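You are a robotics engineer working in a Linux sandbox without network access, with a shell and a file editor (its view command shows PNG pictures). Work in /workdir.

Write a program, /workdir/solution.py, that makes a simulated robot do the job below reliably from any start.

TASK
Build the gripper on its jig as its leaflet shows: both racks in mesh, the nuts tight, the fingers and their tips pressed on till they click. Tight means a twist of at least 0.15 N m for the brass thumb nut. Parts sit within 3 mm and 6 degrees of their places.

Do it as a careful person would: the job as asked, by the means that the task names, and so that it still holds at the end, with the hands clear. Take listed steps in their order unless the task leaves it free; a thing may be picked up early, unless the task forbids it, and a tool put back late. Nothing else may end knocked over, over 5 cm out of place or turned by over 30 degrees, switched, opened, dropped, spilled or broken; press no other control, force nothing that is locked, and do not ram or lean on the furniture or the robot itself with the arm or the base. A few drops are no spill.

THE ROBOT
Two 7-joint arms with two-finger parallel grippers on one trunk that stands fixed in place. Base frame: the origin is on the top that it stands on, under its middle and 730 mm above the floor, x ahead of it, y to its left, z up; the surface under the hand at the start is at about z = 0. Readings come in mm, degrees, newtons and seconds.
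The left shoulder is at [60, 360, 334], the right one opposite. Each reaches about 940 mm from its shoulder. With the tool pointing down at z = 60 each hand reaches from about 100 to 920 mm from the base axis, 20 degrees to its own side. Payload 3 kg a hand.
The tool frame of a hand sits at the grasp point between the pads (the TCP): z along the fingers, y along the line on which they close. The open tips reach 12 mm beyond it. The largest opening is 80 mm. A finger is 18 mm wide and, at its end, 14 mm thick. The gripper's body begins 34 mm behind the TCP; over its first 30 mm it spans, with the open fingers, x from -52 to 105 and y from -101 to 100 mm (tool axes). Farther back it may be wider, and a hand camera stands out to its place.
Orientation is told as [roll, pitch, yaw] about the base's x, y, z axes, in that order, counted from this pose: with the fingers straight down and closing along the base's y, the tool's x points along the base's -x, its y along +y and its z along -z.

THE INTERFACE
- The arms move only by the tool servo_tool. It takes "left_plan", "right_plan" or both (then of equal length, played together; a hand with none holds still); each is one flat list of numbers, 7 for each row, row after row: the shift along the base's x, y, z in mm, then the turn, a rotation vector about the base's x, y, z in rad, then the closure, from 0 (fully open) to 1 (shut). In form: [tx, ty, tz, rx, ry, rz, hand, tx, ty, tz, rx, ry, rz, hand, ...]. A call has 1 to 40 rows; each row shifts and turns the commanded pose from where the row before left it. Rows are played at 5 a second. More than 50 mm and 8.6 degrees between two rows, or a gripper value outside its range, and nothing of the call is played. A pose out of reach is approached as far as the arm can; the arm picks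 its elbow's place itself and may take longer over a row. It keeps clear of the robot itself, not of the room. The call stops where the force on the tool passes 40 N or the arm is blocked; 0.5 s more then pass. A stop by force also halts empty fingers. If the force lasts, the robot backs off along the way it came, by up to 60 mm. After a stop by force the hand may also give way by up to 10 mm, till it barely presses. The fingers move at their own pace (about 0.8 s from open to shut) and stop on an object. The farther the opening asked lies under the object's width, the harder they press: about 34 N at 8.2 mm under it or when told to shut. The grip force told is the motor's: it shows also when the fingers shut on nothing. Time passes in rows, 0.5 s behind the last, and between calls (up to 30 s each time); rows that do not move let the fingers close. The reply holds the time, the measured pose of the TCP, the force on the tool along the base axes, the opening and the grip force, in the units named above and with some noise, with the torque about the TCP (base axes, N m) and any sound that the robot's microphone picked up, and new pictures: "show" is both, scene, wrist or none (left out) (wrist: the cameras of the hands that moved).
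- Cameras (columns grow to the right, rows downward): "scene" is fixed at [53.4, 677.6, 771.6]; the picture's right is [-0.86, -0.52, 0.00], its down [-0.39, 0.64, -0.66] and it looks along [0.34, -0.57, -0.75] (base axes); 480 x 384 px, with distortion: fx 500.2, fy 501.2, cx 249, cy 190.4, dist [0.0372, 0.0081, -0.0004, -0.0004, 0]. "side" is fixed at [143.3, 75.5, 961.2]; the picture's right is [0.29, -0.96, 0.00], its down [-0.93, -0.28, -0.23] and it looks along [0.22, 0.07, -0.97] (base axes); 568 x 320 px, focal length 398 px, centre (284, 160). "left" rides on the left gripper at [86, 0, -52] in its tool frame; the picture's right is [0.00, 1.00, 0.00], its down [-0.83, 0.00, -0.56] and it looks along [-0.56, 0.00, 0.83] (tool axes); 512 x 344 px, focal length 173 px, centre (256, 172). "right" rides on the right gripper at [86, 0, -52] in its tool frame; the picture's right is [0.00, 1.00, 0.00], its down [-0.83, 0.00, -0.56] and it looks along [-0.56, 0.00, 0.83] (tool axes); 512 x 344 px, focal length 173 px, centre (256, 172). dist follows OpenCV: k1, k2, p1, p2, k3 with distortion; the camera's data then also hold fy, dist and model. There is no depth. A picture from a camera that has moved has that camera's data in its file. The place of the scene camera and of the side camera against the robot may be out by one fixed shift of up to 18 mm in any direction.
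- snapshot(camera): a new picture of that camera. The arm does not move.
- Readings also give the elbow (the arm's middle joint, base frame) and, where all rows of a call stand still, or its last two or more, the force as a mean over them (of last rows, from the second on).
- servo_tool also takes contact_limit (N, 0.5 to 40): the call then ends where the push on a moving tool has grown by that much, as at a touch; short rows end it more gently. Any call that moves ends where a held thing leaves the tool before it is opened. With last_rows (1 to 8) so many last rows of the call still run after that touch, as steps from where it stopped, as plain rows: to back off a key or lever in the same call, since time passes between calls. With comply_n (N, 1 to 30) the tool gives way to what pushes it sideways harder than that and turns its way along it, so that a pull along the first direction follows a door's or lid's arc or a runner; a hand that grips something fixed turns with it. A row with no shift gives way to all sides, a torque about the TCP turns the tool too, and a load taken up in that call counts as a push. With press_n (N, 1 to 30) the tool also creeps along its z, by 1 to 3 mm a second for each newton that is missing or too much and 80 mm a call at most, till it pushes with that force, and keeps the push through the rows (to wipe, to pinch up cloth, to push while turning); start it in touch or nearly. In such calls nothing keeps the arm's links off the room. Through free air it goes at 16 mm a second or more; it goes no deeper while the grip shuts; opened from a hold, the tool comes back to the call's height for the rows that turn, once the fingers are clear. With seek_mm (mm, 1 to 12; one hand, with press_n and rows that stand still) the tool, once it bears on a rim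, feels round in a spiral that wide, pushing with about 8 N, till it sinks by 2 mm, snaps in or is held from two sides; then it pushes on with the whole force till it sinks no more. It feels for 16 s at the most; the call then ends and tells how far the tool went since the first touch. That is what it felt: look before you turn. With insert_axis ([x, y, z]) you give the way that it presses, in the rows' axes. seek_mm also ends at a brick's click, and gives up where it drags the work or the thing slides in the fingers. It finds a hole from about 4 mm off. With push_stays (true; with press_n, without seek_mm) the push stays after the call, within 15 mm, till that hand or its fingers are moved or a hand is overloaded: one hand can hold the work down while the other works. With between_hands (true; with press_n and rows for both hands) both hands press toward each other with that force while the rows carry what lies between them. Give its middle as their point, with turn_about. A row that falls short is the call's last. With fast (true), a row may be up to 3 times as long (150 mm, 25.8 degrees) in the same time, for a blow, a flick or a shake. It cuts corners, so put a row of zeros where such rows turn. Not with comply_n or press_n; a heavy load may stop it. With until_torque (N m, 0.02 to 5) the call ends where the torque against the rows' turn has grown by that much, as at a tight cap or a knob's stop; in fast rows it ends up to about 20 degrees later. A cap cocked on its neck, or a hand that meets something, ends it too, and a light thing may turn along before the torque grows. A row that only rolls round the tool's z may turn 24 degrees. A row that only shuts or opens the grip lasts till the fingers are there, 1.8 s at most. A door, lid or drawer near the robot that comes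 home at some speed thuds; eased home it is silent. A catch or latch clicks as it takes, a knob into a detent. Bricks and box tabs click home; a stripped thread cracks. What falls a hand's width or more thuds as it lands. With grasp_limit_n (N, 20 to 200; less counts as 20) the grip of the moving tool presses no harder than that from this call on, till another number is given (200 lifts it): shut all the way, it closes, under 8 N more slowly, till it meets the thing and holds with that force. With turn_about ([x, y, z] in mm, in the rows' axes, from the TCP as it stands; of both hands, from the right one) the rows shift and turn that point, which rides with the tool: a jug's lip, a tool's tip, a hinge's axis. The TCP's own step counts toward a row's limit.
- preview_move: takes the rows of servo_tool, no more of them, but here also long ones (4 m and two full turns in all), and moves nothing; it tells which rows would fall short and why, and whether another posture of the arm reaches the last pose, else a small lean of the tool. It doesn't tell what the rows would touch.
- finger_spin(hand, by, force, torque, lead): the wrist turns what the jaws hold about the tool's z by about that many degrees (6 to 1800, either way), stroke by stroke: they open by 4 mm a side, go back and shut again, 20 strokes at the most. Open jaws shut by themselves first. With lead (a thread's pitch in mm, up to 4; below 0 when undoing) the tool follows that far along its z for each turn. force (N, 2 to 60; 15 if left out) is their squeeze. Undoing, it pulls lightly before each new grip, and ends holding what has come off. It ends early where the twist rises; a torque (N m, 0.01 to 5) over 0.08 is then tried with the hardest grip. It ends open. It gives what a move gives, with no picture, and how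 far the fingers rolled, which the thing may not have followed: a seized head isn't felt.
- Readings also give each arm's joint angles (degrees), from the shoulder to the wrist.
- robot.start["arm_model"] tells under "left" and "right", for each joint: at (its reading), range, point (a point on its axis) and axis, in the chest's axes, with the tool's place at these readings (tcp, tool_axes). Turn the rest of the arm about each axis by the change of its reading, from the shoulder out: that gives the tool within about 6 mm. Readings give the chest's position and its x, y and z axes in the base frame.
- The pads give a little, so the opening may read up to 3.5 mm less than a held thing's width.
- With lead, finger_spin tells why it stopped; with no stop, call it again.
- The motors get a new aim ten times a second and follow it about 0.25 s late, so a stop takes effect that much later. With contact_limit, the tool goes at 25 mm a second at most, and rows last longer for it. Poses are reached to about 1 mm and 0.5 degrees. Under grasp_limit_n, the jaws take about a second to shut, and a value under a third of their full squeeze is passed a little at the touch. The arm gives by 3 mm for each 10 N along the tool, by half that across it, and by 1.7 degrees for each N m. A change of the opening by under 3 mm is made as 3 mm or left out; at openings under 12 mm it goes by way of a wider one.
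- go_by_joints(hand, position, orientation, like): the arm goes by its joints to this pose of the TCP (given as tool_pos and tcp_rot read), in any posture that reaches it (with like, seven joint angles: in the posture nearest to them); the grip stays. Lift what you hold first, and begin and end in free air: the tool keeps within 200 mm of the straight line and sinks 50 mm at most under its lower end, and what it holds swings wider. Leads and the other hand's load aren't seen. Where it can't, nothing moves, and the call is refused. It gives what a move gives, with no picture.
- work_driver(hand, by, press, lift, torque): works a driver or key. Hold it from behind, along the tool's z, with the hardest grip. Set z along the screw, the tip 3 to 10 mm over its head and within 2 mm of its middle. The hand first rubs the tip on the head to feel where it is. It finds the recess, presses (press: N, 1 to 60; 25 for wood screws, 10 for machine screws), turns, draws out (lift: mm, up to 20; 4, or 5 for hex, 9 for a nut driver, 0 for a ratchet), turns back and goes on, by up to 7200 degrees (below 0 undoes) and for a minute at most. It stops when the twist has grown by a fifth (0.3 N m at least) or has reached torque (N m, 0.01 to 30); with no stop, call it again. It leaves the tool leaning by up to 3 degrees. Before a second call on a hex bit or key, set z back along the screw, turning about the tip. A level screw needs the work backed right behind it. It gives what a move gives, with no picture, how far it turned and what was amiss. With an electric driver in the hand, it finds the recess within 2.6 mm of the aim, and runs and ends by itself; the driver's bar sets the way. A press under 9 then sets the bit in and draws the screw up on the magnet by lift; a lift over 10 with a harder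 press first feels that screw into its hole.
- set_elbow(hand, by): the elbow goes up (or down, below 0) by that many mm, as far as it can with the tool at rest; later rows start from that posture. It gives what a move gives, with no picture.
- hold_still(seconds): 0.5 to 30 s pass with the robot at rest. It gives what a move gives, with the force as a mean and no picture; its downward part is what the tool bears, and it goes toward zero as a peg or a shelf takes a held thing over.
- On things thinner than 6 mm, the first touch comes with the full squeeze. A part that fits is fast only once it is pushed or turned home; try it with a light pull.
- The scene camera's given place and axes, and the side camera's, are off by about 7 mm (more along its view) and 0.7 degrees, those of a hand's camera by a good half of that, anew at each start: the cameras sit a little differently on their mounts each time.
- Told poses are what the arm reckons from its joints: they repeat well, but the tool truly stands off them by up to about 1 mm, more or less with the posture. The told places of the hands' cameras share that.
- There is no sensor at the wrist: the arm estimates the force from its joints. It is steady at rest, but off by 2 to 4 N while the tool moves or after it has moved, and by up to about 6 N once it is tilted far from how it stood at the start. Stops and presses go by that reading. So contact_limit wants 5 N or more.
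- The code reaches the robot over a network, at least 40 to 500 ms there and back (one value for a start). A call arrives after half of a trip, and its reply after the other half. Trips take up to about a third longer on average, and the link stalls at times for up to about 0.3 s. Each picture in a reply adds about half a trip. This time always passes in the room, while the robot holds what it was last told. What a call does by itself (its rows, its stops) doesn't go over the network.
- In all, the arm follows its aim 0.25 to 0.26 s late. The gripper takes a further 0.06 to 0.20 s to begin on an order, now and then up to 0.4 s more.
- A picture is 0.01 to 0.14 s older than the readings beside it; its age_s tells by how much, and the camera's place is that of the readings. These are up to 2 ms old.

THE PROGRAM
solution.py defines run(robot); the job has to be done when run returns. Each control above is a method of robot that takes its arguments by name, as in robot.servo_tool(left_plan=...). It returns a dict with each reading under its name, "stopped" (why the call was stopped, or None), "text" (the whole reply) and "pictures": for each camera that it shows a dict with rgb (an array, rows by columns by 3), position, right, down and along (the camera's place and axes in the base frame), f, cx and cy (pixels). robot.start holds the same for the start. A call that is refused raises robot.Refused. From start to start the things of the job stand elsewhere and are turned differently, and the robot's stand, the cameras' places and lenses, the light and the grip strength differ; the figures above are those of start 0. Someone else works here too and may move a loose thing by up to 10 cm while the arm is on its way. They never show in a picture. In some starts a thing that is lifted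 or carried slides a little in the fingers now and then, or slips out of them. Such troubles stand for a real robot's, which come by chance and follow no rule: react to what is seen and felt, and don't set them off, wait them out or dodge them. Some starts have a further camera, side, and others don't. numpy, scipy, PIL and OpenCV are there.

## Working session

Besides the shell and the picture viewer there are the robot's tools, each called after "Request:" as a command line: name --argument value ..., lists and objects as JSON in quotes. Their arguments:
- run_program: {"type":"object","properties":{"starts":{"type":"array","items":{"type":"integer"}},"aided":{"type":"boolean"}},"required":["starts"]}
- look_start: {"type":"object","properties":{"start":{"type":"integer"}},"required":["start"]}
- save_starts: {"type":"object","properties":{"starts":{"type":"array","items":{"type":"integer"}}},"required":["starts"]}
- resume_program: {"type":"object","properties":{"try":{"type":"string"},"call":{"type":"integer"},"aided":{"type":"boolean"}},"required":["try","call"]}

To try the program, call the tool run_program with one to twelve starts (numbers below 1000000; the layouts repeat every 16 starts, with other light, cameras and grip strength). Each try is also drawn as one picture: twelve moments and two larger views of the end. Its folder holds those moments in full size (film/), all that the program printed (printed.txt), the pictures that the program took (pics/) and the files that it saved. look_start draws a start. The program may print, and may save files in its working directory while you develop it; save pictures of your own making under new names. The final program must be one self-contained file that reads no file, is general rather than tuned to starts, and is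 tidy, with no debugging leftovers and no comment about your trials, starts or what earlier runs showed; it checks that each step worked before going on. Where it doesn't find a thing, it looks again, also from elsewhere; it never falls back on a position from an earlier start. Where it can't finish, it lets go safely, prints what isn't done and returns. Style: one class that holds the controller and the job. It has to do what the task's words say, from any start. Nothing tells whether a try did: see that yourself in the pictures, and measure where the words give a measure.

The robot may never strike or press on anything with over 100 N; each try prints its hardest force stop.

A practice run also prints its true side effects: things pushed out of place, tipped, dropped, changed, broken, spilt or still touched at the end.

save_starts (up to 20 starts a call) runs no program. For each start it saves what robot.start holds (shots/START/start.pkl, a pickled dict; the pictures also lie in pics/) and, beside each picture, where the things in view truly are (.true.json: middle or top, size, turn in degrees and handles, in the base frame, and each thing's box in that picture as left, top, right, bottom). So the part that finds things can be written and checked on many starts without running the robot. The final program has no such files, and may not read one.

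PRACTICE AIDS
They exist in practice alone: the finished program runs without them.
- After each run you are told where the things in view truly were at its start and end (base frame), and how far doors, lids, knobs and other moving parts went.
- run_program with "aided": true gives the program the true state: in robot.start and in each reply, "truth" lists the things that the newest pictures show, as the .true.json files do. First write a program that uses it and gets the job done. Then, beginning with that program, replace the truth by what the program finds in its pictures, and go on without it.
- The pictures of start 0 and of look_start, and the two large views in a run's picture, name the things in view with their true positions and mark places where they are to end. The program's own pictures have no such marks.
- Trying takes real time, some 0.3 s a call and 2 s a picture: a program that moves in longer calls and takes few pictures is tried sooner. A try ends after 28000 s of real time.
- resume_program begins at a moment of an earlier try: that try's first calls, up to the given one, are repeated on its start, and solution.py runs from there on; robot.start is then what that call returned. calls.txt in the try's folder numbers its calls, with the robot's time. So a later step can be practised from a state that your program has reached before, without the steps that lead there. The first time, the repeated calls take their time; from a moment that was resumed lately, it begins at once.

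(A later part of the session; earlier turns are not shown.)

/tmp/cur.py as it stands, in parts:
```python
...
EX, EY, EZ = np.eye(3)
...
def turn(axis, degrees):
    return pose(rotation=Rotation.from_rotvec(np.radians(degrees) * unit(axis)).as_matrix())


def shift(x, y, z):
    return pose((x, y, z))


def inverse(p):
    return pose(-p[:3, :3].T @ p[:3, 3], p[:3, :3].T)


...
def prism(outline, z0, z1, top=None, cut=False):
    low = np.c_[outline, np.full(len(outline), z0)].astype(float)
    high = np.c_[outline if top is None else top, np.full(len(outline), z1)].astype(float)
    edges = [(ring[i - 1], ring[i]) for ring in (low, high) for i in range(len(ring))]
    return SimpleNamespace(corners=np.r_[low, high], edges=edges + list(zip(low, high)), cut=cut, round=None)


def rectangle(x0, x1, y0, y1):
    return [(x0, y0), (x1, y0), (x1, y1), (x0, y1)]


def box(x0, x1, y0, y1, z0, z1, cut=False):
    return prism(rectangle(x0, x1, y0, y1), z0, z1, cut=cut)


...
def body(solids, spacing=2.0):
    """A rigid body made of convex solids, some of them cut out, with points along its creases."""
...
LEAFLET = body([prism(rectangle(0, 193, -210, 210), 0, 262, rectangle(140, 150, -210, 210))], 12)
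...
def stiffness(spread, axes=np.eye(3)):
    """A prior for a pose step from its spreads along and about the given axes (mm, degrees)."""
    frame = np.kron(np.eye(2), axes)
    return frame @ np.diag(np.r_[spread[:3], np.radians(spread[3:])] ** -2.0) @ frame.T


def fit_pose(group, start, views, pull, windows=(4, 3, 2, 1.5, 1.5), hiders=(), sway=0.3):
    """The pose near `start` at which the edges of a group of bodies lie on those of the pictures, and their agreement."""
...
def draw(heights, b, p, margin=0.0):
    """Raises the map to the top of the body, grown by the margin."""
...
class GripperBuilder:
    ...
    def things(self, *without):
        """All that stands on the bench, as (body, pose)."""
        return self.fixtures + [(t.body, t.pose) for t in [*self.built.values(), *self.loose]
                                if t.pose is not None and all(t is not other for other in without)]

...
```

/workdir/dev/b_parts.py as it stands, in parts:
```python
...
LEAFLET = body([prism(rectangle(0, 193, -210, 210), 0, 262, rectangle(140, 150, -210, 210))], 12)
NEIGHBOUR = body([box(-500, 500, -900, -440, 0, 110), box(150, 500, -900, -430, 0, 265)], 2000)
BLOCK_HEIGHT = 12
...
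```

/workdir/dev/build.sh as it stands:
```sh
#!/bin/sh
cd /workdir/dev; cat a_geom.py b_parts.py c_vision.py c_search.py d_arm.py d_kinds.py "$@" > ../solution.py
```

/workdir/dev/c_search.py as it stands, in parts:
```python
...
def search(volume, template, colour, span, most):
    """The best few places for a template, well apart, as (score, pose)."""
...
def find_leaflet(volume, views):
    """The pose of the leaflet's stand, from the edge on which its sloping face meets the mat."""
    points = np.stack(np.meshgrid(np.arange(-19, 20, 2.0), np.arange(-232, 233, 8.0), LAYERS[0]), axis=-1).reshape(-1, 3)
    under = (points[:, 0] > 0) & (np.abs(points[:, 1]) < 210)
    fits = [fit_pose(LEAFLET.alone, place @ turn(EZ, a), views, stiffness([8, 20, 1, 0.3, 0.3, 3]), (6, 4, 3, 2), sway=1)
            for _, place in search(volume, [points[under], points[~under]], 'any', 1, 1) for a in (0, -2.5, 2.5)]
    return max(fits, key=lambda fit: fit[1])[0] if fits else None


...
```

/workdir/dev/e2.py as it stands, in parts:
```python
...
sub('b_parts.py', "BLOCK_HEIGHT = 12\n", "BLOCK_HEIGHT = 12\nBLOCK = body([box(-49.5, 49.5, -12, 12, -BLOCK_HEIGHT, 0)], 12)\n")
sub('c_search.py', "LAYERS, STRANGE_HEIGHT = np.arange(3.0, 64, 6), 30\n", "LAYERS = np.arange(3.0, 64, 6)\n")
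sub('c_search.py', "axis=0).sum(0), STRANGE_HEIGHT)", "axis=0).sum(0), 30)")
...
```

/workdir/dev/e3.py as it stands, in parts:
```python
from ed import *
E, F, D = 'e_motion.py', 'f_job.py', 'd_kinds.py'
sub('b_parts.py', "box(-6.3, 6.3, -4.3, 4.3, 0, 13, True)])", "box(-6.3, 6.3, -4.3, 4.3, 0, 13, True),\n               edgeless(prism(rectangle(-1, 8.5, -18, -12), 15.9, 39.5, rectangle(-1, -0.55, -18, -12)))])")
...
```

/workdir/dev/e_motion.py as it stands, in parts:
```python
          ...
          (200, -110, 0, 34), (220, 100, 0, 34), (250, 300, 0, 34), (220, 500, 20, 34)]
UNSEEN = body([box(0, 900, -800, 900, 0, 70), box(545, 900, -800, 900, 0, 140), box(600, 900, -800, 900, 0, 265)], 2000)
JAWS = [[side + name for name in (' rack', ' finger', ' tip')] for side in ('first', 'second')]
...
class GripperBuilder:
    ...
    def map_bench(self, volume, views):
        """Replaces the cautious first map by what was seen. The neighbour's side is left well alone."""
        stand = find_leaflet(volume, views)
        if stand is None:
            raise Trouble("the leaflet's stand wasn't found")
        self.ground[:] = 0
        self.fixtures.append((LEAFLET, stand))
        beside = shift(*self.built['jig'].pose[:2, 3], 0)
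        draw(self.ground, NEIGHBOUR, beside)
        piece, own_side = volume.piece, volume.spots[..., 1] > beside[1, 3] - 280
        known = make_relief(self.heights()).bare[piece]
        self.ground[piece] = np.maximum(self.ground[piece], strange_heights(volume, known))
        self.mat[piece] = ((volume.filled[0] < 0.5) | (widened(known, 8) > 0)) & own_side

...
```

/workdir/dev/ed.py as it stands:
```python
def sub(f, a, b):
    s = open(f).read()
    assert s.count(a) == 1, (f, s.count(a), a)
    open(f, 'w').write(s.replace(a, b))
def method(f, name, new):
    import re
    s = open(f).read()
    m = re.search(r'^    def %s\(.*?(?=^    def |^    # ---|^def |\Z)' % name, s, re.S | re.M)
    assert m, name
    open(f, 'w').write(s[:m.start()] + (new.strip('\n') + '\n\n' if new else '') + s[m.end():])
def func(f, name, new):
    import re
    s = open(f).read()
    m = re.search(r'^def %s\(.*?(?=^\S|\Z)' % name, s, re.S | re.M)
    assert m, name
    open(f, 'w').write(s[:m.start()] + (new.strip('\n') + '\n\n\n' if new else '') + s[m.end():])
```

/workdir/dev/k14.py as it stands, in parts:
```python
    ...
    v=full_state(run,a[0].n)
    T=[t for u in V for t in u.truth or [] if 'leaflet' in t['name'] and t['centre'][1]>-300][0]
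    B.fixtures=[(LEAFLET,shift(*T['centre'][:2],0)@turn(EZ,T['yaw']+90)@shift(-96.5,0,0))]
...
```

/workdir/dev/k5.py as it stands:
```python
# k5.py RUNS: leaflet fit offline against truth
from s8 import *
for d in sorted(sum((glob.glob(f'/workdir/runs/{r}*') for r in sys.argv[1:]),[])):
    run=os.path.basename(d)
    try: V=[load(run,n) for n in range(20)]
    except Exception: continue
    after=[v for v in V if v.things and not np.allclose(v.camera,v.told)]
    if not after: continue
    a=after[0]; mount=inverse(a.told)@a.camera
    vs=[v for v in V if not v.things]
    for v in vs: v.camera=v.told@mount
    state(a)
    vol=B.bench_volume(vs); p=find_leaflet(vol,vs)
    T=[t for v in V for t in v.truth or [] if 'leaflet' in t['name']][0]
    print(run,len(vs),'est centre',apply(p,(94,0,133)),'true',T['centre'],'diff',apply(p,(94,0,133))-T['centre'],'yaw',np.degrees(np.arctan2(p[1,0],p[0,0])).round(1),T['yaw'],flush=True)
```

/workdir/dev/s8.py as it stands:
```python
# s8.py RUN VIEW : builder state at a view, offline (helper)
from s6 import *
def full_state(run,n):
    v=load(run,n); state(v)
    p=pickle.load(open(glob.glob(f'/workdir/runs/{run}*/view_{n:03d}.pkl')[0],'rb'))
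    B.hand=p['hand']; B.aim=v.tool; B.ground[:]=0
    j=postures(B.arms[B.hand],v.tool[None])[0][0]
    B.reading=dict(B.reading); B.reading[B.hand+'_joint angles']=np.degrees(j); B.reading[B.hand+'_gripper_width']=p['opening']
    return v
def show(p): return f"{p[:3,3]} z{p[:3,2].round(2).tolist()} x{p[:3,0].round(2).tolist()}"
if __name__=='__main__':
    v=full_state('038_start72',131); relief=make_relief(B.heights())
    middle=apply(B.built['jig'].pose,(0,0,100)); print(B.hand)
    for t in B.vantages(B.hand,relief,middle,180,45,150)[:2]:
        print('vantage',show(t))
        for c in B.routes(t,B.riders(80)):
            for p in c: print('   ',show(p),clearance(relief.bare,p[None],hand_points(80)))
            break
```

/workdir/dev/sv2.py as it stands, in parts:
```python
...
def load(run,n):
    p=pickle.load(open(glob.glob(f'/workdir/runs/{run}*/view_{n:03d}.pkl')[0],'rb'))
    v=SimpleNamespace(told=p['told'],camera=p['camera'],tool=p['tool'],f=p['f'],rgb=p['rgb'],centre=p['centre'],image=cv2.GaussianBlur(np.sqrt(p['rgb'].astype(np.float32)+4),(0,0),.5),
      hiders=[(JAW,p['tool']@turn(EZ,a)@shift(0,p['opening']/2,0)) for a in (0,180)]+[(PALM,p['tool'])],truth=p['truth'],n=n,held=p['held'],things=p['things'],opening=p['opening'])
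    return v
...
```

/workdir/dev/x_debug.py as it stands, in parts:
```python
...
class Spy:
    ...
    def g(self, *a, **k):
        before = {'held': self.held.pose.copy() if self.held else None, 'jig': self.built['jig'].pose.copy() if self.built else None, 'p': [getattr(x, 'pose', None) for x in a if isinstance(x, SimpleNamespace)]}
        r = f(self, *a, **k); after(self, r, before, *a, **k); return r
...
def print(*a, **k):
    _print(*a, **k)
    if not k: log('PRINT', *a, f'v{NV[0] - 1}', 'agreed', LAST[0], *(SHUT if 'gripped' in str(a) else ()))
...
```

```bash
cd /workdir/dev; python - <<'E'
from ed import *
sub('e_motion.py',"UNSEEN = body([box(0, 900, -800, 900, 0, 70), box(545, 900, -800, 900, 0, 140), box(600, 900, -800, 900, 0, 265)], 2000)",
"UNSEEN = body([box(0, 900, -800, 900, 0, 70), prism(rectangle(485, 900, -800, 900), 0, 265, rectangle(625, 900, -800, 900))], 2000)")
E
grep -n -B22 -A8 "no place to set the motor" ../runs/042_start86/log.txt | cut -c1-190 | head -60; echo; grep -n -B8 -A14 "passed its limit" ../runs/042_start87/log.txt | cut -c1-190
```

```text
111-   #227 preview right hand would fall short: row 1, 2 (row 1: the arm would meet the other arm; short by 193.0 mm and 0.0 degr
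112-   #228 preview right hand would fall short: row 1, 2 (row 1: the arm would meet the other arm; short by 193.0 mm and 0.0 degr
113-   #229 preview right hand would fall short: row 1, 2, 3 (row 1: the arm would meet the other arm; short by 193.0 mm and 0.0 d
114-   #230 preview right hand would fall short: row 1, 2, 3, 4 (row 1: the arm would meet the other arm; short by 193.0 mm and 0.
115-   #231 preview right hand would fall short: row 1, 2 (row 1: the arm would meet the other arm; short by 193.0 mm and 0.0 degr
116-   #232 preview right hand would fall short: row 1, 2 (row 1: the arm would meet the other arm; short by 193.0 mm and 0.0 degr
117-   #233 preview right hand would fall short: row 1, 2, 3, 4 (row 1: the arm would meet the other arm; short by 193.0 mm and 0.
118-   #234 preview right hand would fall short: row 1, 2, 3, 4 (row 1: the arm would meet the other arm; short by 193.0 mm and 0.
119-   #235 preview right hand would fall short: row 1, 2 (row 1: the arm would meet the other arm; short by 193.0 mm and 0.0 degr
120-   #236 preview right hand would fall short: row 1, 2 (row 1: the arm would meet the other arm; short by 193.0 mm and 0.0 degr
121-   #237 preview right hand would fall short: row 1, 2, 3, 4, 5, 6, 7, 8 (row 1: the arm would meet the other arm; short by 193
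122-   #238 preview right hand would fall short: row 1, 2, 3, 4, 5, 6 (row 1: the arm would meet the other arm; short by 193.0 mm 
123-   #239 preview right hand would fall short: row 1, 2 (row 1: the arm would meet the other arm; short by 193.0 mm and 0.0 degr
124-   #240 preview right hand would fall short: row 1, 2 (row 1: the arm would meet the other arm; short by 193.0 mm and 0.0 degr
125-   #241 preview right hand would fall short: row 1, 2, 3, 4 (row 1: the arm would meet the other arm; short by 193.0 mm and 0.
126-   #242 preview right hand would fall short: row 1, 2, 3, 4 (row 1: the arm would meet the other arm; short by 193.0 mm and 0.
127-   #243 preview right hand would fall short: row 1, 2, 3 (row 1: the arm would meet the other arm; short by 193.0 mm and 0.0 d
128-   #244 preview right hand would fall short: row 1, 2, 3 (row 1: the arm would meet the other arm; short by 193.0 mm and 0.0 d
129-   #245 preview right hand would fall short: row 1, 2, 3, 4, 5, 6, 7 (row 1: the arm would meet the other arm; short by 193.0 
130-   #246 preview right hand would fall short: row 1, 2, 3, 4, 5, 6 (row 1: the arm would meet the other arm; short by 193.0 mm 
131-   #247 preview right hand would fall short: row 1, 2, 3 (row 1: the arm would meet the other arm; short by 193.0 mm and 0.0 d
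132-   #248 preview right hand would fall short: row 1, 2 (row 1: the arm would meet the other arm; short by 193.0 mm and 0.0 degr
133:PRINT Trying again: no place to set the motor down. v31 agreed 0.76
134-   #250 preview right hand would fall short: row 1, 2, 3, 4 (row 1: the arm would meet the other arm; short by 192.0 mm and 0.
135-   #251 preview right hand would fall short: row 1, 2, 3, 4 (row 1: the arm would meet the other arm; short by 192.0 mm and 0.
136-   #252 preview right hand would fall short: row 1, 2, 3, 4 (row 1: the arm would meet the other arm; short by 192.0 mm and 0.
137-   #253 preview right hand would fall short: row 1, 2, 3 (row 1: the arm would meet the other arm; short by 192.0 mm and 0.0 d
138-   #256 preview right hand would fall short: row 1, 2, 3 (row 1: the arm would meet the other arm; short by 193.0 mm and 0.0 d
139-   #257 preview right hand would fall short: row 1, 2, 3, 4 (row 1: the arm would meet the other arm; short by 193.0 mm and 0.
140-   #258 preview right hand would fall short: row 1, 2 (row 1: the arm would meet the other arm; short by 193.0 mm and 0.0 degr
141-   #259 preview right hand would fall short: row 1, 2 (row 1: the arm would meet the other arm; short by 193.0 mm and 0.0 degr
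--
152-   #270 preview right hand would fall short: row 1, 2 (row 1: the arm would meet the other arm; short by 193.0 mm and 0.0 degr
153-   #271 preview right hand would fall short: row 1, 2 (row 1: the arm would meet the other arm; short by 193.0 mm and 0.0 degr
154-   #272 preview right hand would fall short: row 1, 2, 3 (row 1: the arm would meet the other arm; short by 193.0 mm and 0.0 d
155-   #273 preview right hand would fall short: row 1, 2, 3, 4 (row 1: the arm would meet the other arm; short by 193.0 mm and 0.
156-   #274 preview right hand would fall short: row 1, 2 (row 1: the arm would meet the other arm; short by 193.0 mm and 0.0 degr
157-   #275 preview right hand would fall short: row 1, 2 (row 1: the arm would meet the other arm; short by 193.0 mm and 0.0 degr
158-   #276 preview right hand would fall short: row 1, 2, 3, 4 (row 1: the arm would meet the other arm; short by 193.0 mm and 0.
159-   #277 preview right hand would fall short: row 1, 2, 3 (row 1: the arm would meet the other arm; short by 193.0 mm and 0.0 d
160-   #278 preview right hand would fall short: row 1, 2 (row 1: the arm would meet the other arm; short by 193.0 mm and 0.0 degr
161-   #279 preview right hand would fall short: row 1, 2 (row 1: the arm would meet the other arm; short by 193.0 mm and 0.0 degr
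162-   #280 preview right hand would fall short: row 1, 2, 3, 4, 5, 6, 7 (row 1: the arm would meet the other arm; short by 193.0 
163-   #281 preview right hand would fall short: row 1, 2, 3, 4, 5, 6, 7 (row 1: the arm would meet the other arm; short by 193.0 
164-   #282 preview right hand would fall short: row 1, 2 (row 1: the arm would meet the other arm; short by 193.0 mm and 0.0 degr
165-   #283 preview right hand would fall short: row 1, 2 (row 1: the arm would meet the other arm; short by 193.0 mm and 0.0 degr
166-   #284 preview right hand would fall short: row 1, 2, 3, 4 (row 1: the arm would meet the other arm; short by 193.0 mm and 0.
167-   #285 preview right hand would fall short: row 1, 2, 3, 4 (row 1: the arm would meet the other arm; short by 193.0 mm and 0.
168-   #286 preview right hand would fall short: row 1, 2, 3 (row 1: the arm would meet the other arm; short by 193.0 mm and 0.0 d
169-   #287 preview right hand would fall short: row 1, 2, 3 (row 1: the arm would meet the other arm; short by 193.0 mm and 0.0 d
170-   #288 preview right hand would fall short: row 1, 2, 3, 4, 5, 6, 7, 8, 9 (row 1: the arm would meet the other arm; short by 
171-   #289 preview right hand would fall short: row 1, 2, 3, 4, 5, 6, 7, 8, 9 (row 1: the arm would meet the other arm; short by 
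172-   #290 preview right hand would fall short: row 1, 2 (row 1: the arm would meet the other arm; short by 193.0 mm and 0.0 degr
173-   #291 preview right hand would fall short: row 1, 2 (row 1: the arm would meet the other arm; short by 193.0 mm and 0.0 degr
174:PRINT Trying again: no place to set the motor down. v31 agreed 0.76
175-   #293 preview right hand would fall short: row 1, 2, 3, 4 (row 1: the arm would meet the other arm; short by 193.0 mm and 0.
176-   #294 preview right hand would fall short: row 1, 2, 3, 4 (row 1: the arm would meet the other arm; short by 193.0 mm and 0.
177-   #295 preview right hand would fall short: row 1, 2, 3, 4 (row 1: the arm would meet the other arm; short by 193.0 mm and 0.
178-   #296 preview right hand would fall short: row 1, 2, 3 (row 1: the arm would meet the other arm; short by 193.0 mm and 0.0 d
179-  set_down [203.  15.  64.] #305

183-  held v79 [-0.   0.2 -0.   0.  -0.  -0. ] 0.4 0.21 est-true [-1.5 -0.1 -1.4] yaw -165.1/0.0 tilt 0.6/0
184-  assembly [ 0.4  0.2  0.4 -0.   0.4 -0. ] 0.62
185-    sink (6.5, 1.2) True at [ 0.9  0.6  9.8  0.5 -0.1 -0.1]
186-   #494 8 3 z 102.9 F [0.1, 1.5, 0.5] w 18.8 | the right tool went since the first touch: [0.0, -0.1, -0.1] stopped in row 10: it sank and bears again, or is held from two sides
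187-    push (8,) at [ 1.2  0.3  7.1 -0.1  0.3 -0.1]
188-   #505 0.15 z 100.4 F [-0.1, 0.4, 1.1] w 18.8 | stopped in row 3: the torque grew by the amount asked
189-   #514 0.15 z 100.8 F [-1.2, 0.6, 0.7] w 19.2 | stopped in row 10: the torque grew by the amount asked
190-   #524 0.15 z 100.2 F [1.5, 1.8, 1.1] w 19.2 | stopped in row 3: the torque grew by the amount asked
191:   #527 z 100.3 F [-0.9, 2.3, 0.0] w 26.8 | stopped in row 5: the force on the tool passed its limit at 40 N (the readings are from after the stop)
192-   #531 0.15 z 100.7 F [4.0, -1.8, 2.0] w 18.8 | 
193-   #539 0.15 z 99.9 F [0.6, -4.0, 1.9] w 19.2 | 
194-   #545 0.15 z 99.9 F [-1.0, 0.7, 0.4] w 18.8 | 
195-   #553 0.15 z 100.0 F [1.0, -3.5, 2.5] w 18.8 | 
196-   #561 0.15 z 99.9 F [-1.0, -0.6, 0.8] w 18.8 | 
197-   #568 0.15 z 100.1 F [-0.8, 1.6, -0.4] w 19.2 | stopped in row 2: the torque grew by the amount asked
198-   #577 0.15 z 99.8 F [0.2, -1.1, 2.4] w 18.8 | stopped in row 4: the torque grew by the amount asked
199-   #586 0.15 z 99.9 F [-0.8, -2.1, 3.8] w 19.2 | stopped in row 2: the torque grew by the amount asked
200-   #595 0.15 z 100.0 F [0.1, 0.3, 0.8] w 19.2 | stopped in row 2: the torque grew by the amount asked
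201-  tighten None #598
202-  assembly [-0.2 -0.  -0.1 -0.1 -0.2  0.5] 0.54
203-  confirm True v80 [ 0.4  0.4 -0.  -0.   0.  -0. ] 0.69 est-true [-0.8  0.  -3.3] yaw 90.6/-56.0 tilt 0.4/0
204-DONE first nut #600 t=915.4 cpu=85
205-  refit nut v82 [-2.5  1.9 -1.9  0.   0.   0. ] 0.81 est-true [-1.8  1.2 -3.3] yaw 6.0/31.0 tilt 0.0/0
```

```bash
cd /workdir/dev; sed -n 7,40p ../runs/042_start86/log.txt | cut -c1-150 | uniq -f2 | head -40; sed -n 178,200p ../runs/042_start86/log.txt | cut -c1-150; python - <<'E'
from s8 import *
for n in range(27,35):
    v=load('042_start86',n); print(n,show(v.tool),v.held and v.held[0])
E
grep -c "meet the other arm" ../runs/04[12]*/log.txt
```

```text
  rest finger [278. -25.  11.] [-1.   0.  -0.2] est-true [-0.3  0.3 -1. ] yaw -145.4/34.0 tilt 101.9/103 v23
find_again missing [] v23 #91
calibrate right [ 0.4 -3.2  2.   0.2 -0.1  0.1] jig [396.6 124.7  -1.   -0.   -0.1   0. ]
   #116 preview right hand would fall short: row 7, 8, 9, 10, 11, 12, 13 (row 7: the arm would meet the other arm; short by 6.
   #118 preview right hand would fall short: row 9, 10, 11, 12, 13 (row 9: the arm would meet the other arm; short by 58.0 mm 
   #119 preview right hand would fall short: row 9, 10, 11, 12, 13 (row 9: the arm would meet the other arm; short by 38.0 mm 
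   #120 preview right hand would fall short: row 8, 9, 10, 11 (row 8: the arm would meet the other arm; short by 37.0 mm and 1
   #121 preview right hand would fall short: row 8, 9, 10, 11 (row 8: the arm would meet the other arm; short by 39.0 mm and 1
   #122 preview right hand would fall short: row 8, 9, 10, 11 (row 8: the arm would meet the other arm; short by 34.0 mm and 9
   #123 preview right hand would fall short: row 8, 9, 10, 11 (row 8: the arm would meet the other arm; short by 35.0 mm and 6
   #124 preview right hand would fall short: row 7, 8, 9, 10, 11, 12 (row 7: the arm would meet the other arm; short by 9.0 mm
   #125 preview right hand would fall short: row 7, 8, 9, 10, 11, 12 (row 7: the arm would meet the other arm; short by 6.0 mm
   #126 preview right hand would fall short: row 8, 9, 10, 11, 12 (row 8: the arm would meet the other arm; short by 22.0 mm a
   #127 preview right hand would fall short: row 9, 10, 11, 12 (row 9: the arm would meet the other arm; short by 71.0 mm and 
   #128 preview right hand would fall short: row 7, 8, 9, 10, 11, 12, 13 (row 7: the arm would meet the other arm; short by 3.
   #129 preview right hand would fall short: row 8, 9, 10, 11, 12, 13 (row 8: the arm would meet the other arm; short by 34.0 
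   #130 preview right hand would fall short: row 8, 9, 10, 11, 12, 13 (row 8: the arm would meet the other arm; short by 3.0 m
   #131 preview right hand would fall short: row 9, 10, 11, 12, 13 (row 9: the arm would meet the other arm; short by 53.0 mm 
   #132 preview right hand would fall short: row 8, 9, 10, 11, 12 (row 8: the arm would meet the other arm; short by 36.0 mm a
   #133 preview right hand would fall short: row 8, 9, 10, 11, 12 (row 8: the arm would meet the other arm; short by 35.0 mm a
   #134 preview right hand would fall short: row 8, 9, 10, 11, 12 (row 8: the arm would meet the other arm; short by 19.0 mm a
   #135 preview right hand would fall short: row 8, 9, 10, 11, 12 (row 8: the arm would meet the other arm; short by 9.0 mm an
   #136 preview right hand would fall short: row 7, 8, 9, 10, 11, 12 (row 7: the arm would meet the other arm; short by 9.0 mm
   #137 preview right hand would fall short: row 7, 8, 9, 10, 11, 12 (row 7: the arm would meet the other arm; short by 6.0 mm
   #138 preview right hand would fall short: row 8, 9, 10, 11, 12 (row 8: the arm would meet the other arm; short by 22.0 mm a
   #139 preview right hand would fall short: row 9, 10, 11, 12 (row 9: the arm would meet the other arm; short by 71.0 mm and 
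   #140 preview right hand would fall short: row 7, 8, 9, 10, 11, 12, 13 (row 7: the arm would meet the other arm; short by 6.
   #142 preview right hand would fall short: row 9, 10, 11, 12, 13 (row 9: the arm would meet the other arm; short by 58.0 mm 
   #143 preview right hand would fall short: row 9, 10, 11, 12, 13 (row 9: the arm would meet the other arm; short by 38.0 mm 
   #144 preview right hand would fall short: row 8, 9, 10, 11 (row 8: the arm would meet the other arm; short by 37.0 mm and 1
   #145 preview right hand would fall short: row 8, 9, 10, 11 (row 8: the arm would meet the other arm; short by 39.0 mm and 1
   #146 preview right hand would fall short: row 8, 9, 10, 11 (row 8: the arm would meet the other arm; short by 34.0 mm and 9
   #296 preview right hand would fall short: row 1, 2, 3 (row 1: the arm would meet the other arm; short by 193.0 mm and 0.0 d
  set_down [203.  15.  64.] #305
  refit motor v33 [-0.2  0.2 -0.6  0.  -0.   0. ] 0.79 est-true [-0.7  0.5 -1.1] yaw 180.0/87.0 tilt 0.0/0
  take True 0  lean 8.0 w 23.9 spot [] #326
  held v35 [-0.  -0.2  0.   0.3 -0.1 -0.2] 0.71 0.37 est-true [-0.4 -0.  -0.3] yaw 150.2/117.0 tilt 0.2/0
  assembly [-0.2 -0.1  0.3 -0.3  0.   0. ] 0.73
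    sink (11, 3) False at [ 0.1  0.5  9.9 -0.  -0.2  0.1]
  held v36 [-0.   0.1 -0.  -0.1 -0.   0.1] 0.64 0.5 est-true [-1.  -0.2 -0.6] yaw 150.1/117.0 tilt 0.5/0
  assembly [-0.2  0.   0.1 -0.2  0.1  0.1] 0.73
    sink (3, 1.2) False at [-0.2  0.4  3.1 -0.   0.4  0.1]
    sink (3, 2.5) False at [-0.2  0.4  3.2 -0.   0.4  0.1]
    sink (-3.5, 1.2) True at [-0.5  0.2  0.7 -0.   0.3  0.1]
  assembly [-0.4  0.   0.  -0.4 -0.  -0.1] 0.74
  confirm True v37 [ 0.  -0.2  0.   0.   0.  -0. ] 0.66 est-true [-1.   0.2 -2. ] yaw 90.0/117.0 tilt 0.4/0
DONE motor #346 t=396.1 cpu=57
  refit housing v39 [ 0.5 -0.  -0.1 -0.  -0.   0.1] 0.77 est-true [-0.2  0.7 -1.8] yaw 78.9/-101.0 tilt 0.0/0
  take True 0  lean 8.0 w 47.5 spot [] #362
  held v41 [-0.2 -0.3 -0.3  0.   0.1 -0.1] 0.79 0.17 est-true [-1.1 -0.2 -0.9] yaw -89.9/-90.0 tilt 0.5/1
  assembly [ 0.1 -0.2  0.4 -0.2 -0.  -0. ] 0.83
    sink (69.5, 3) False at [-0.4  0.5 69.6  0.2 -0.2  0.1]
  held v42 [-0.1 -0.2 -0.1 -0.1  0.1 -0. ] 0.7 0.17 est-true [-1.2 -0.1 -0.7] yaw -89.9/-90.0 tilt 0.7/1
  assembly [-0.  -0.1  0.3 -0.2  0.  -0. ] 0.79
    sink (61.5, 1.2) False at [-0.6  0.4 60.6 -0.2 -0.1  0.3]
27 [378.2 123.9  93.2] z[-0.0, 0.0, -1.0] x[-1.0, -0.01, 0.0] None
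28 [434.1 184.4 116.9] z[-0.0, -0.0, -1.0] x[-0.86, 0.51, -0.0] None
29 [381.6 108.6 121.7] z[-0.0, -0.0, -1.0] x[0.64, 0.77, -0.0] None
30 [121.5 193.2  98.6] z[-0.36, 0.14, -0.92] x[0.86, -0.33, -0.38] None
31 [139.7 239.5  63. ] z[-0.36, 0.14, -0.92] x[0.86, -0.33, -0.38] None
32 [161.9  46.1 119.8] z[-0.07, 0.11, -0.99] x[0.49, -0.86, -0.13] None
33 [203.5  13.3  72.6] z[-0.06, 0.11, -0.99] x[0.5, -0.86, -0.13] None
34 [344.8 132.2 147.2] z[-0.11, 0.07, -0.99] x[0.86, -0.49, -0.13] motor
../runs/041_start79/log.txt:36
../runs/041_start80/log.txt:8
../runs/041_start81/log.txt:84
../runs/041_start82/log.txt:50
../runs/041_start83/log.txt:109
../runs/041_start84/log.txt:3
../runs/042_start85/log.txt:5
../runs/042_start86/log.txt:171
../runs/042_start87/log.txt:74
../runs/042_start88/log.txt:239
../runs/042_start89/log.txt:63
../runs/042_start90/log.txt:43
../runs/042_start91/log.txt:251
../runs/042_start92/log.txt:64
../runs/042_start93/log.txt:12
../runs/042_start94/log.txt:10
```

```bash
cd /workdir/dev; cat > k16.py <<'E'
from s8 import *
import json
# far edge of the mat and foot of the wall relative to the jig
for run,n,px in (('042_start90',234,[(150,190),(250,190)]),('042_start88',0,[(200,312)]),('042_start88',3,[(170,311)])):
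    V=[load(run,i) for i in range(16)]; a=[v for v in V if not np.allclose(v.camera,v.told)][0]; mount=inverse(a.told)@a.camera
    v=load(run,n); v.camera=v.told@mount
    for p in px:
        col=v.rgb[:,p[0]].astype(int); g=(col[:,1]>1.15*col[:,0])&(col[:,1]>40); row=np.flatnonzero(g[:325]).max()
        r=v.camera[:3,:3]@np.r_[(np.array([p[0],row])-v.centre)/v.f,1]; print(run,n,row,v.camera[:3,3]-r*v.camera[2,3]/r[2],a.things[0][1][:3,3])
E
python k16.py; python -c "
import cv2,numpy as np,glob
fs=[sorted(glob.glob(f'/workdir/shots/{s}/pics/*scene.png'))[0] for s in (0,4,7,11)]
ims=[cv2.resize(cv2.imread(f),None,fx=1.4,fy=1.4) for f in fs]
cv2.imwrite('/workdir/v/a.png',np.vstack([np.hstack(ims[:2]),np.hstack(ims[2:])]))"
```

```text
042_start90 234 241 [1067.2 -435.3    0. ] [395.6 121.9  -0.5]
042_start90 234 189 [ 736.  -109.1    0. ] [395.6 121.9  -0.5]
042_start88 0 270 [657.6 421.4   0. ] [396.8 125.2  -0.3]
042_start88 3 323 [ 769.  -239.9    0. ] [396.8 125.2  -0.3]
```

View /workdir/v/a.png

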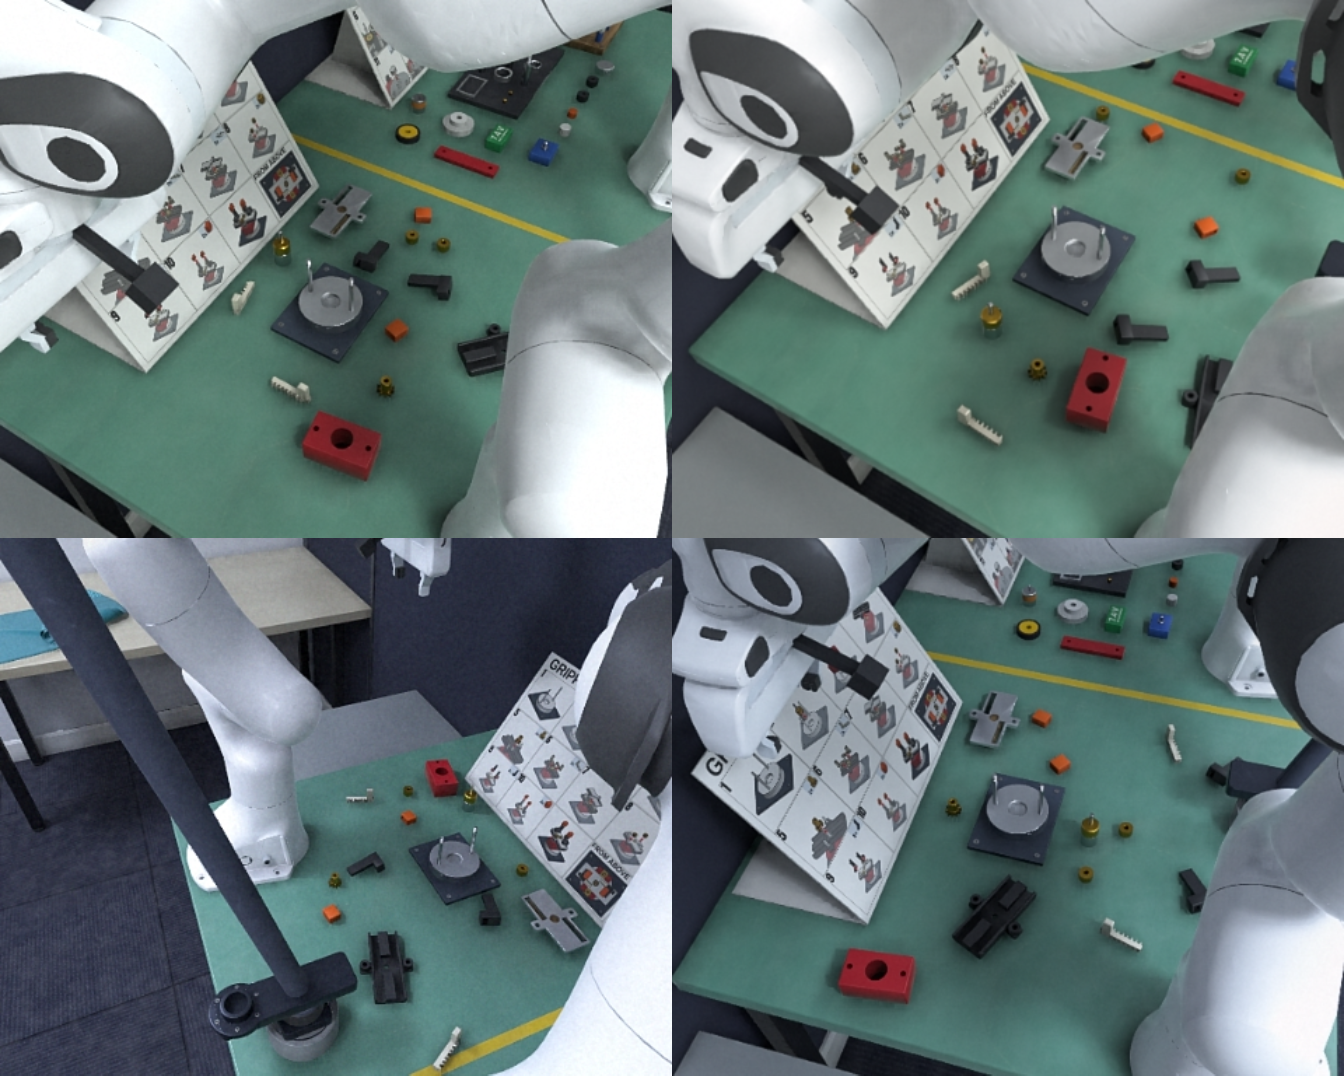

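```bash
cd /workdir/dev; python - <<'E'
from ed import *
sub('b_parts.py',"NEIGHBOUR = body([box(-500, 500, -900, -440, 0, 110), box(150, 500, -900, -430, 0, 265)], 2000)",
"SURROUNDINGS = body([box(-500, 500, -900, -440, 0, 110), box(150, 500, -900, -430, 0, 265), box(350, 700, -1200, 1000, 0, 900)], 2000)")
sub('e_motion.py',"draw(self.ground, NEIGHBOUR, beside)","draw(self.ground, SURROUNDINGS, beside)")
sub('e_motion.py',"The neighbour's side is left well alone.","The neighbour's side and the partition get a wide berth.")
E
grep -n NEIGHBOUR *.py; mkdir -p old7; cp [a-f]_*.py old7/; ./build.sh e_motion.py f_job.py x_debug.py; python k5.py 041
```

```text
041_start80 8 est centre [643.3 177.1 133.7] true [646.0, 175.0, 133.0] diff [-2.7  2.1  0.7] yaw -0.2 -90.0
041_start81 8 est centre [641.8 110.1 132.2] true [642.0, 118.0, 133.0] diff [-0.2 -7.9 -0.8] yaw -1.8 -92.0
041_start83 8 est centre [647.2 124.  132.9] true [646.0, 125.0, 133.0] diff [ 1.2 -1.  -0.1] yaw -0.2 -90.0
041_start84 8 est centre [593.3  75.2 132.9] true [596.0, -595.0, 133.0] diff [ -2.7 670.2  -0.1] yaw -0.0 -90.0
```

```bash
cd /workdir/dev; python - <<'E'
from ed import *
sub('c_search.py',"""    fits = [fit_pose(LEAFLET.alone, place @ turn(EZ, a), views, stiffness([8, 20, 1, 0.3, 0.3, 3]), (6, 4, 3, 2), sway=1)
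            for _, place in search(volume, [points[under], points[~under]], 'any', 1, 1) for a in (0, -2.5, 2.5)]
""","""    starts = [place @ shift(0, y, 0) @ turn(EZ, a) for _, place in search(volume, [points[under], points[~under]], 'any', 1, 1)
              for y, a in product((0, -12, 12), (0, -2.5, 2.5))]
    fits = [fit_pose(LEAFLET.alone, p, views, stiffness([8, 20, 1, 0.3, 0.3, 3]), (6, 4, 3, 2), sway=1) for p in starts]
""")
sub('k5.py',"if 'leaflet' in t['name']]","if 'leaflet' in t['name'] and t['centre'][1]>-300]")
sub('k5.py',"for n in range(20)]","for n in range(17)]")
E
python k5.py 041 042 038 037 036| cut -c1-20,75-
```

```text
036_start61 8 est ceff [-0.9  1.3  1.4] yaw -0.1 -90.0
036_start62 8 est ceff [ 0.6 -0.8 -0.4] yaw -0.2 -90.0
036_start63 8 est ceff [-1.2  0.8  0.3] yaw -0.0 -90.0
036_start64 8 est ceff [-1.4  1.6  1.7] yaw -0.1 -90.0
036_start65 8 est ceff [-1.1  2.1  2. ] yaw -2.2 -92.0
037_start61 8 est ceff [-1.1  1.3  1.2] yaw -0.1 -90.0
037_start63 8 est ceff [-0.4  1.5 -0. ] yaw 0.1 -90.0
037_start67 8 est ceff [-2.2 -0.3  1.7] yaw -0.2 -90.0
037_start68 8 est cef [-1.   1.1  0.6] yaw -0.1 -90.0
037_start70 8 est ceff [0.2 0.9 1.8] yaw 0.1 -90.0
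038_start68 8 est cef [-0.8  0.8  0.9] yaw -0.1 -90.0
038_start72 8 est ceff [-1.   0.5  1.7] yaw -1.0 -91.0
038_start77 8 est ceff [-3.2  0.2  1.3] yaw -0.0 -90.0
038_start78 8 est ceff [-2.  -0.1  1.7] yaw -0.2 -90.0
038_start80 8 est ceff [-2.6  1.8  0.9] yaw -0.2 -90.0
041_start80 8 est ceff [-2.7  2.1  0.7] yaw -0.2 -90.0
041_start81 8 est ceff [-1.4  0.1  1.7] yaw -2.1 -92.0
041_start83 8 est ceff [ 1.2 -1.  -0.1] yaw -0.2 -90.0
041_start84 8 est cef [-2.5  0.4 -0.4] yaw -0.1 -90.0
042_start86 8 est ceff [-2.   0.3  1.3] yaw -0.1 -90.0
042_start88 8 est ceff [-0.4 -0.2  1.4] yaw -0.8 -91.0
042_start89 8 est ceff [-1.9  0.1  2. ] yaw -1.5 -92.0
042_start90 8 est ceff [-1.3  1.1 -0.7] yaw -0.1 -91.0
042_start93 8 est ceff [-2.5 -1.   2.2] yaw -0.1 -90.0
042_start94 8 est ceff [-1.9 -1.1  1.8] yaw -0.1 -90.0
```

```bash
cd /workdir/dev; ./build.sh e_motion.py f_job.py x_debug.py; python -c "import ast;ast.parse(open('/workdir/solution.py').read())"
```

```text
(no output)
```

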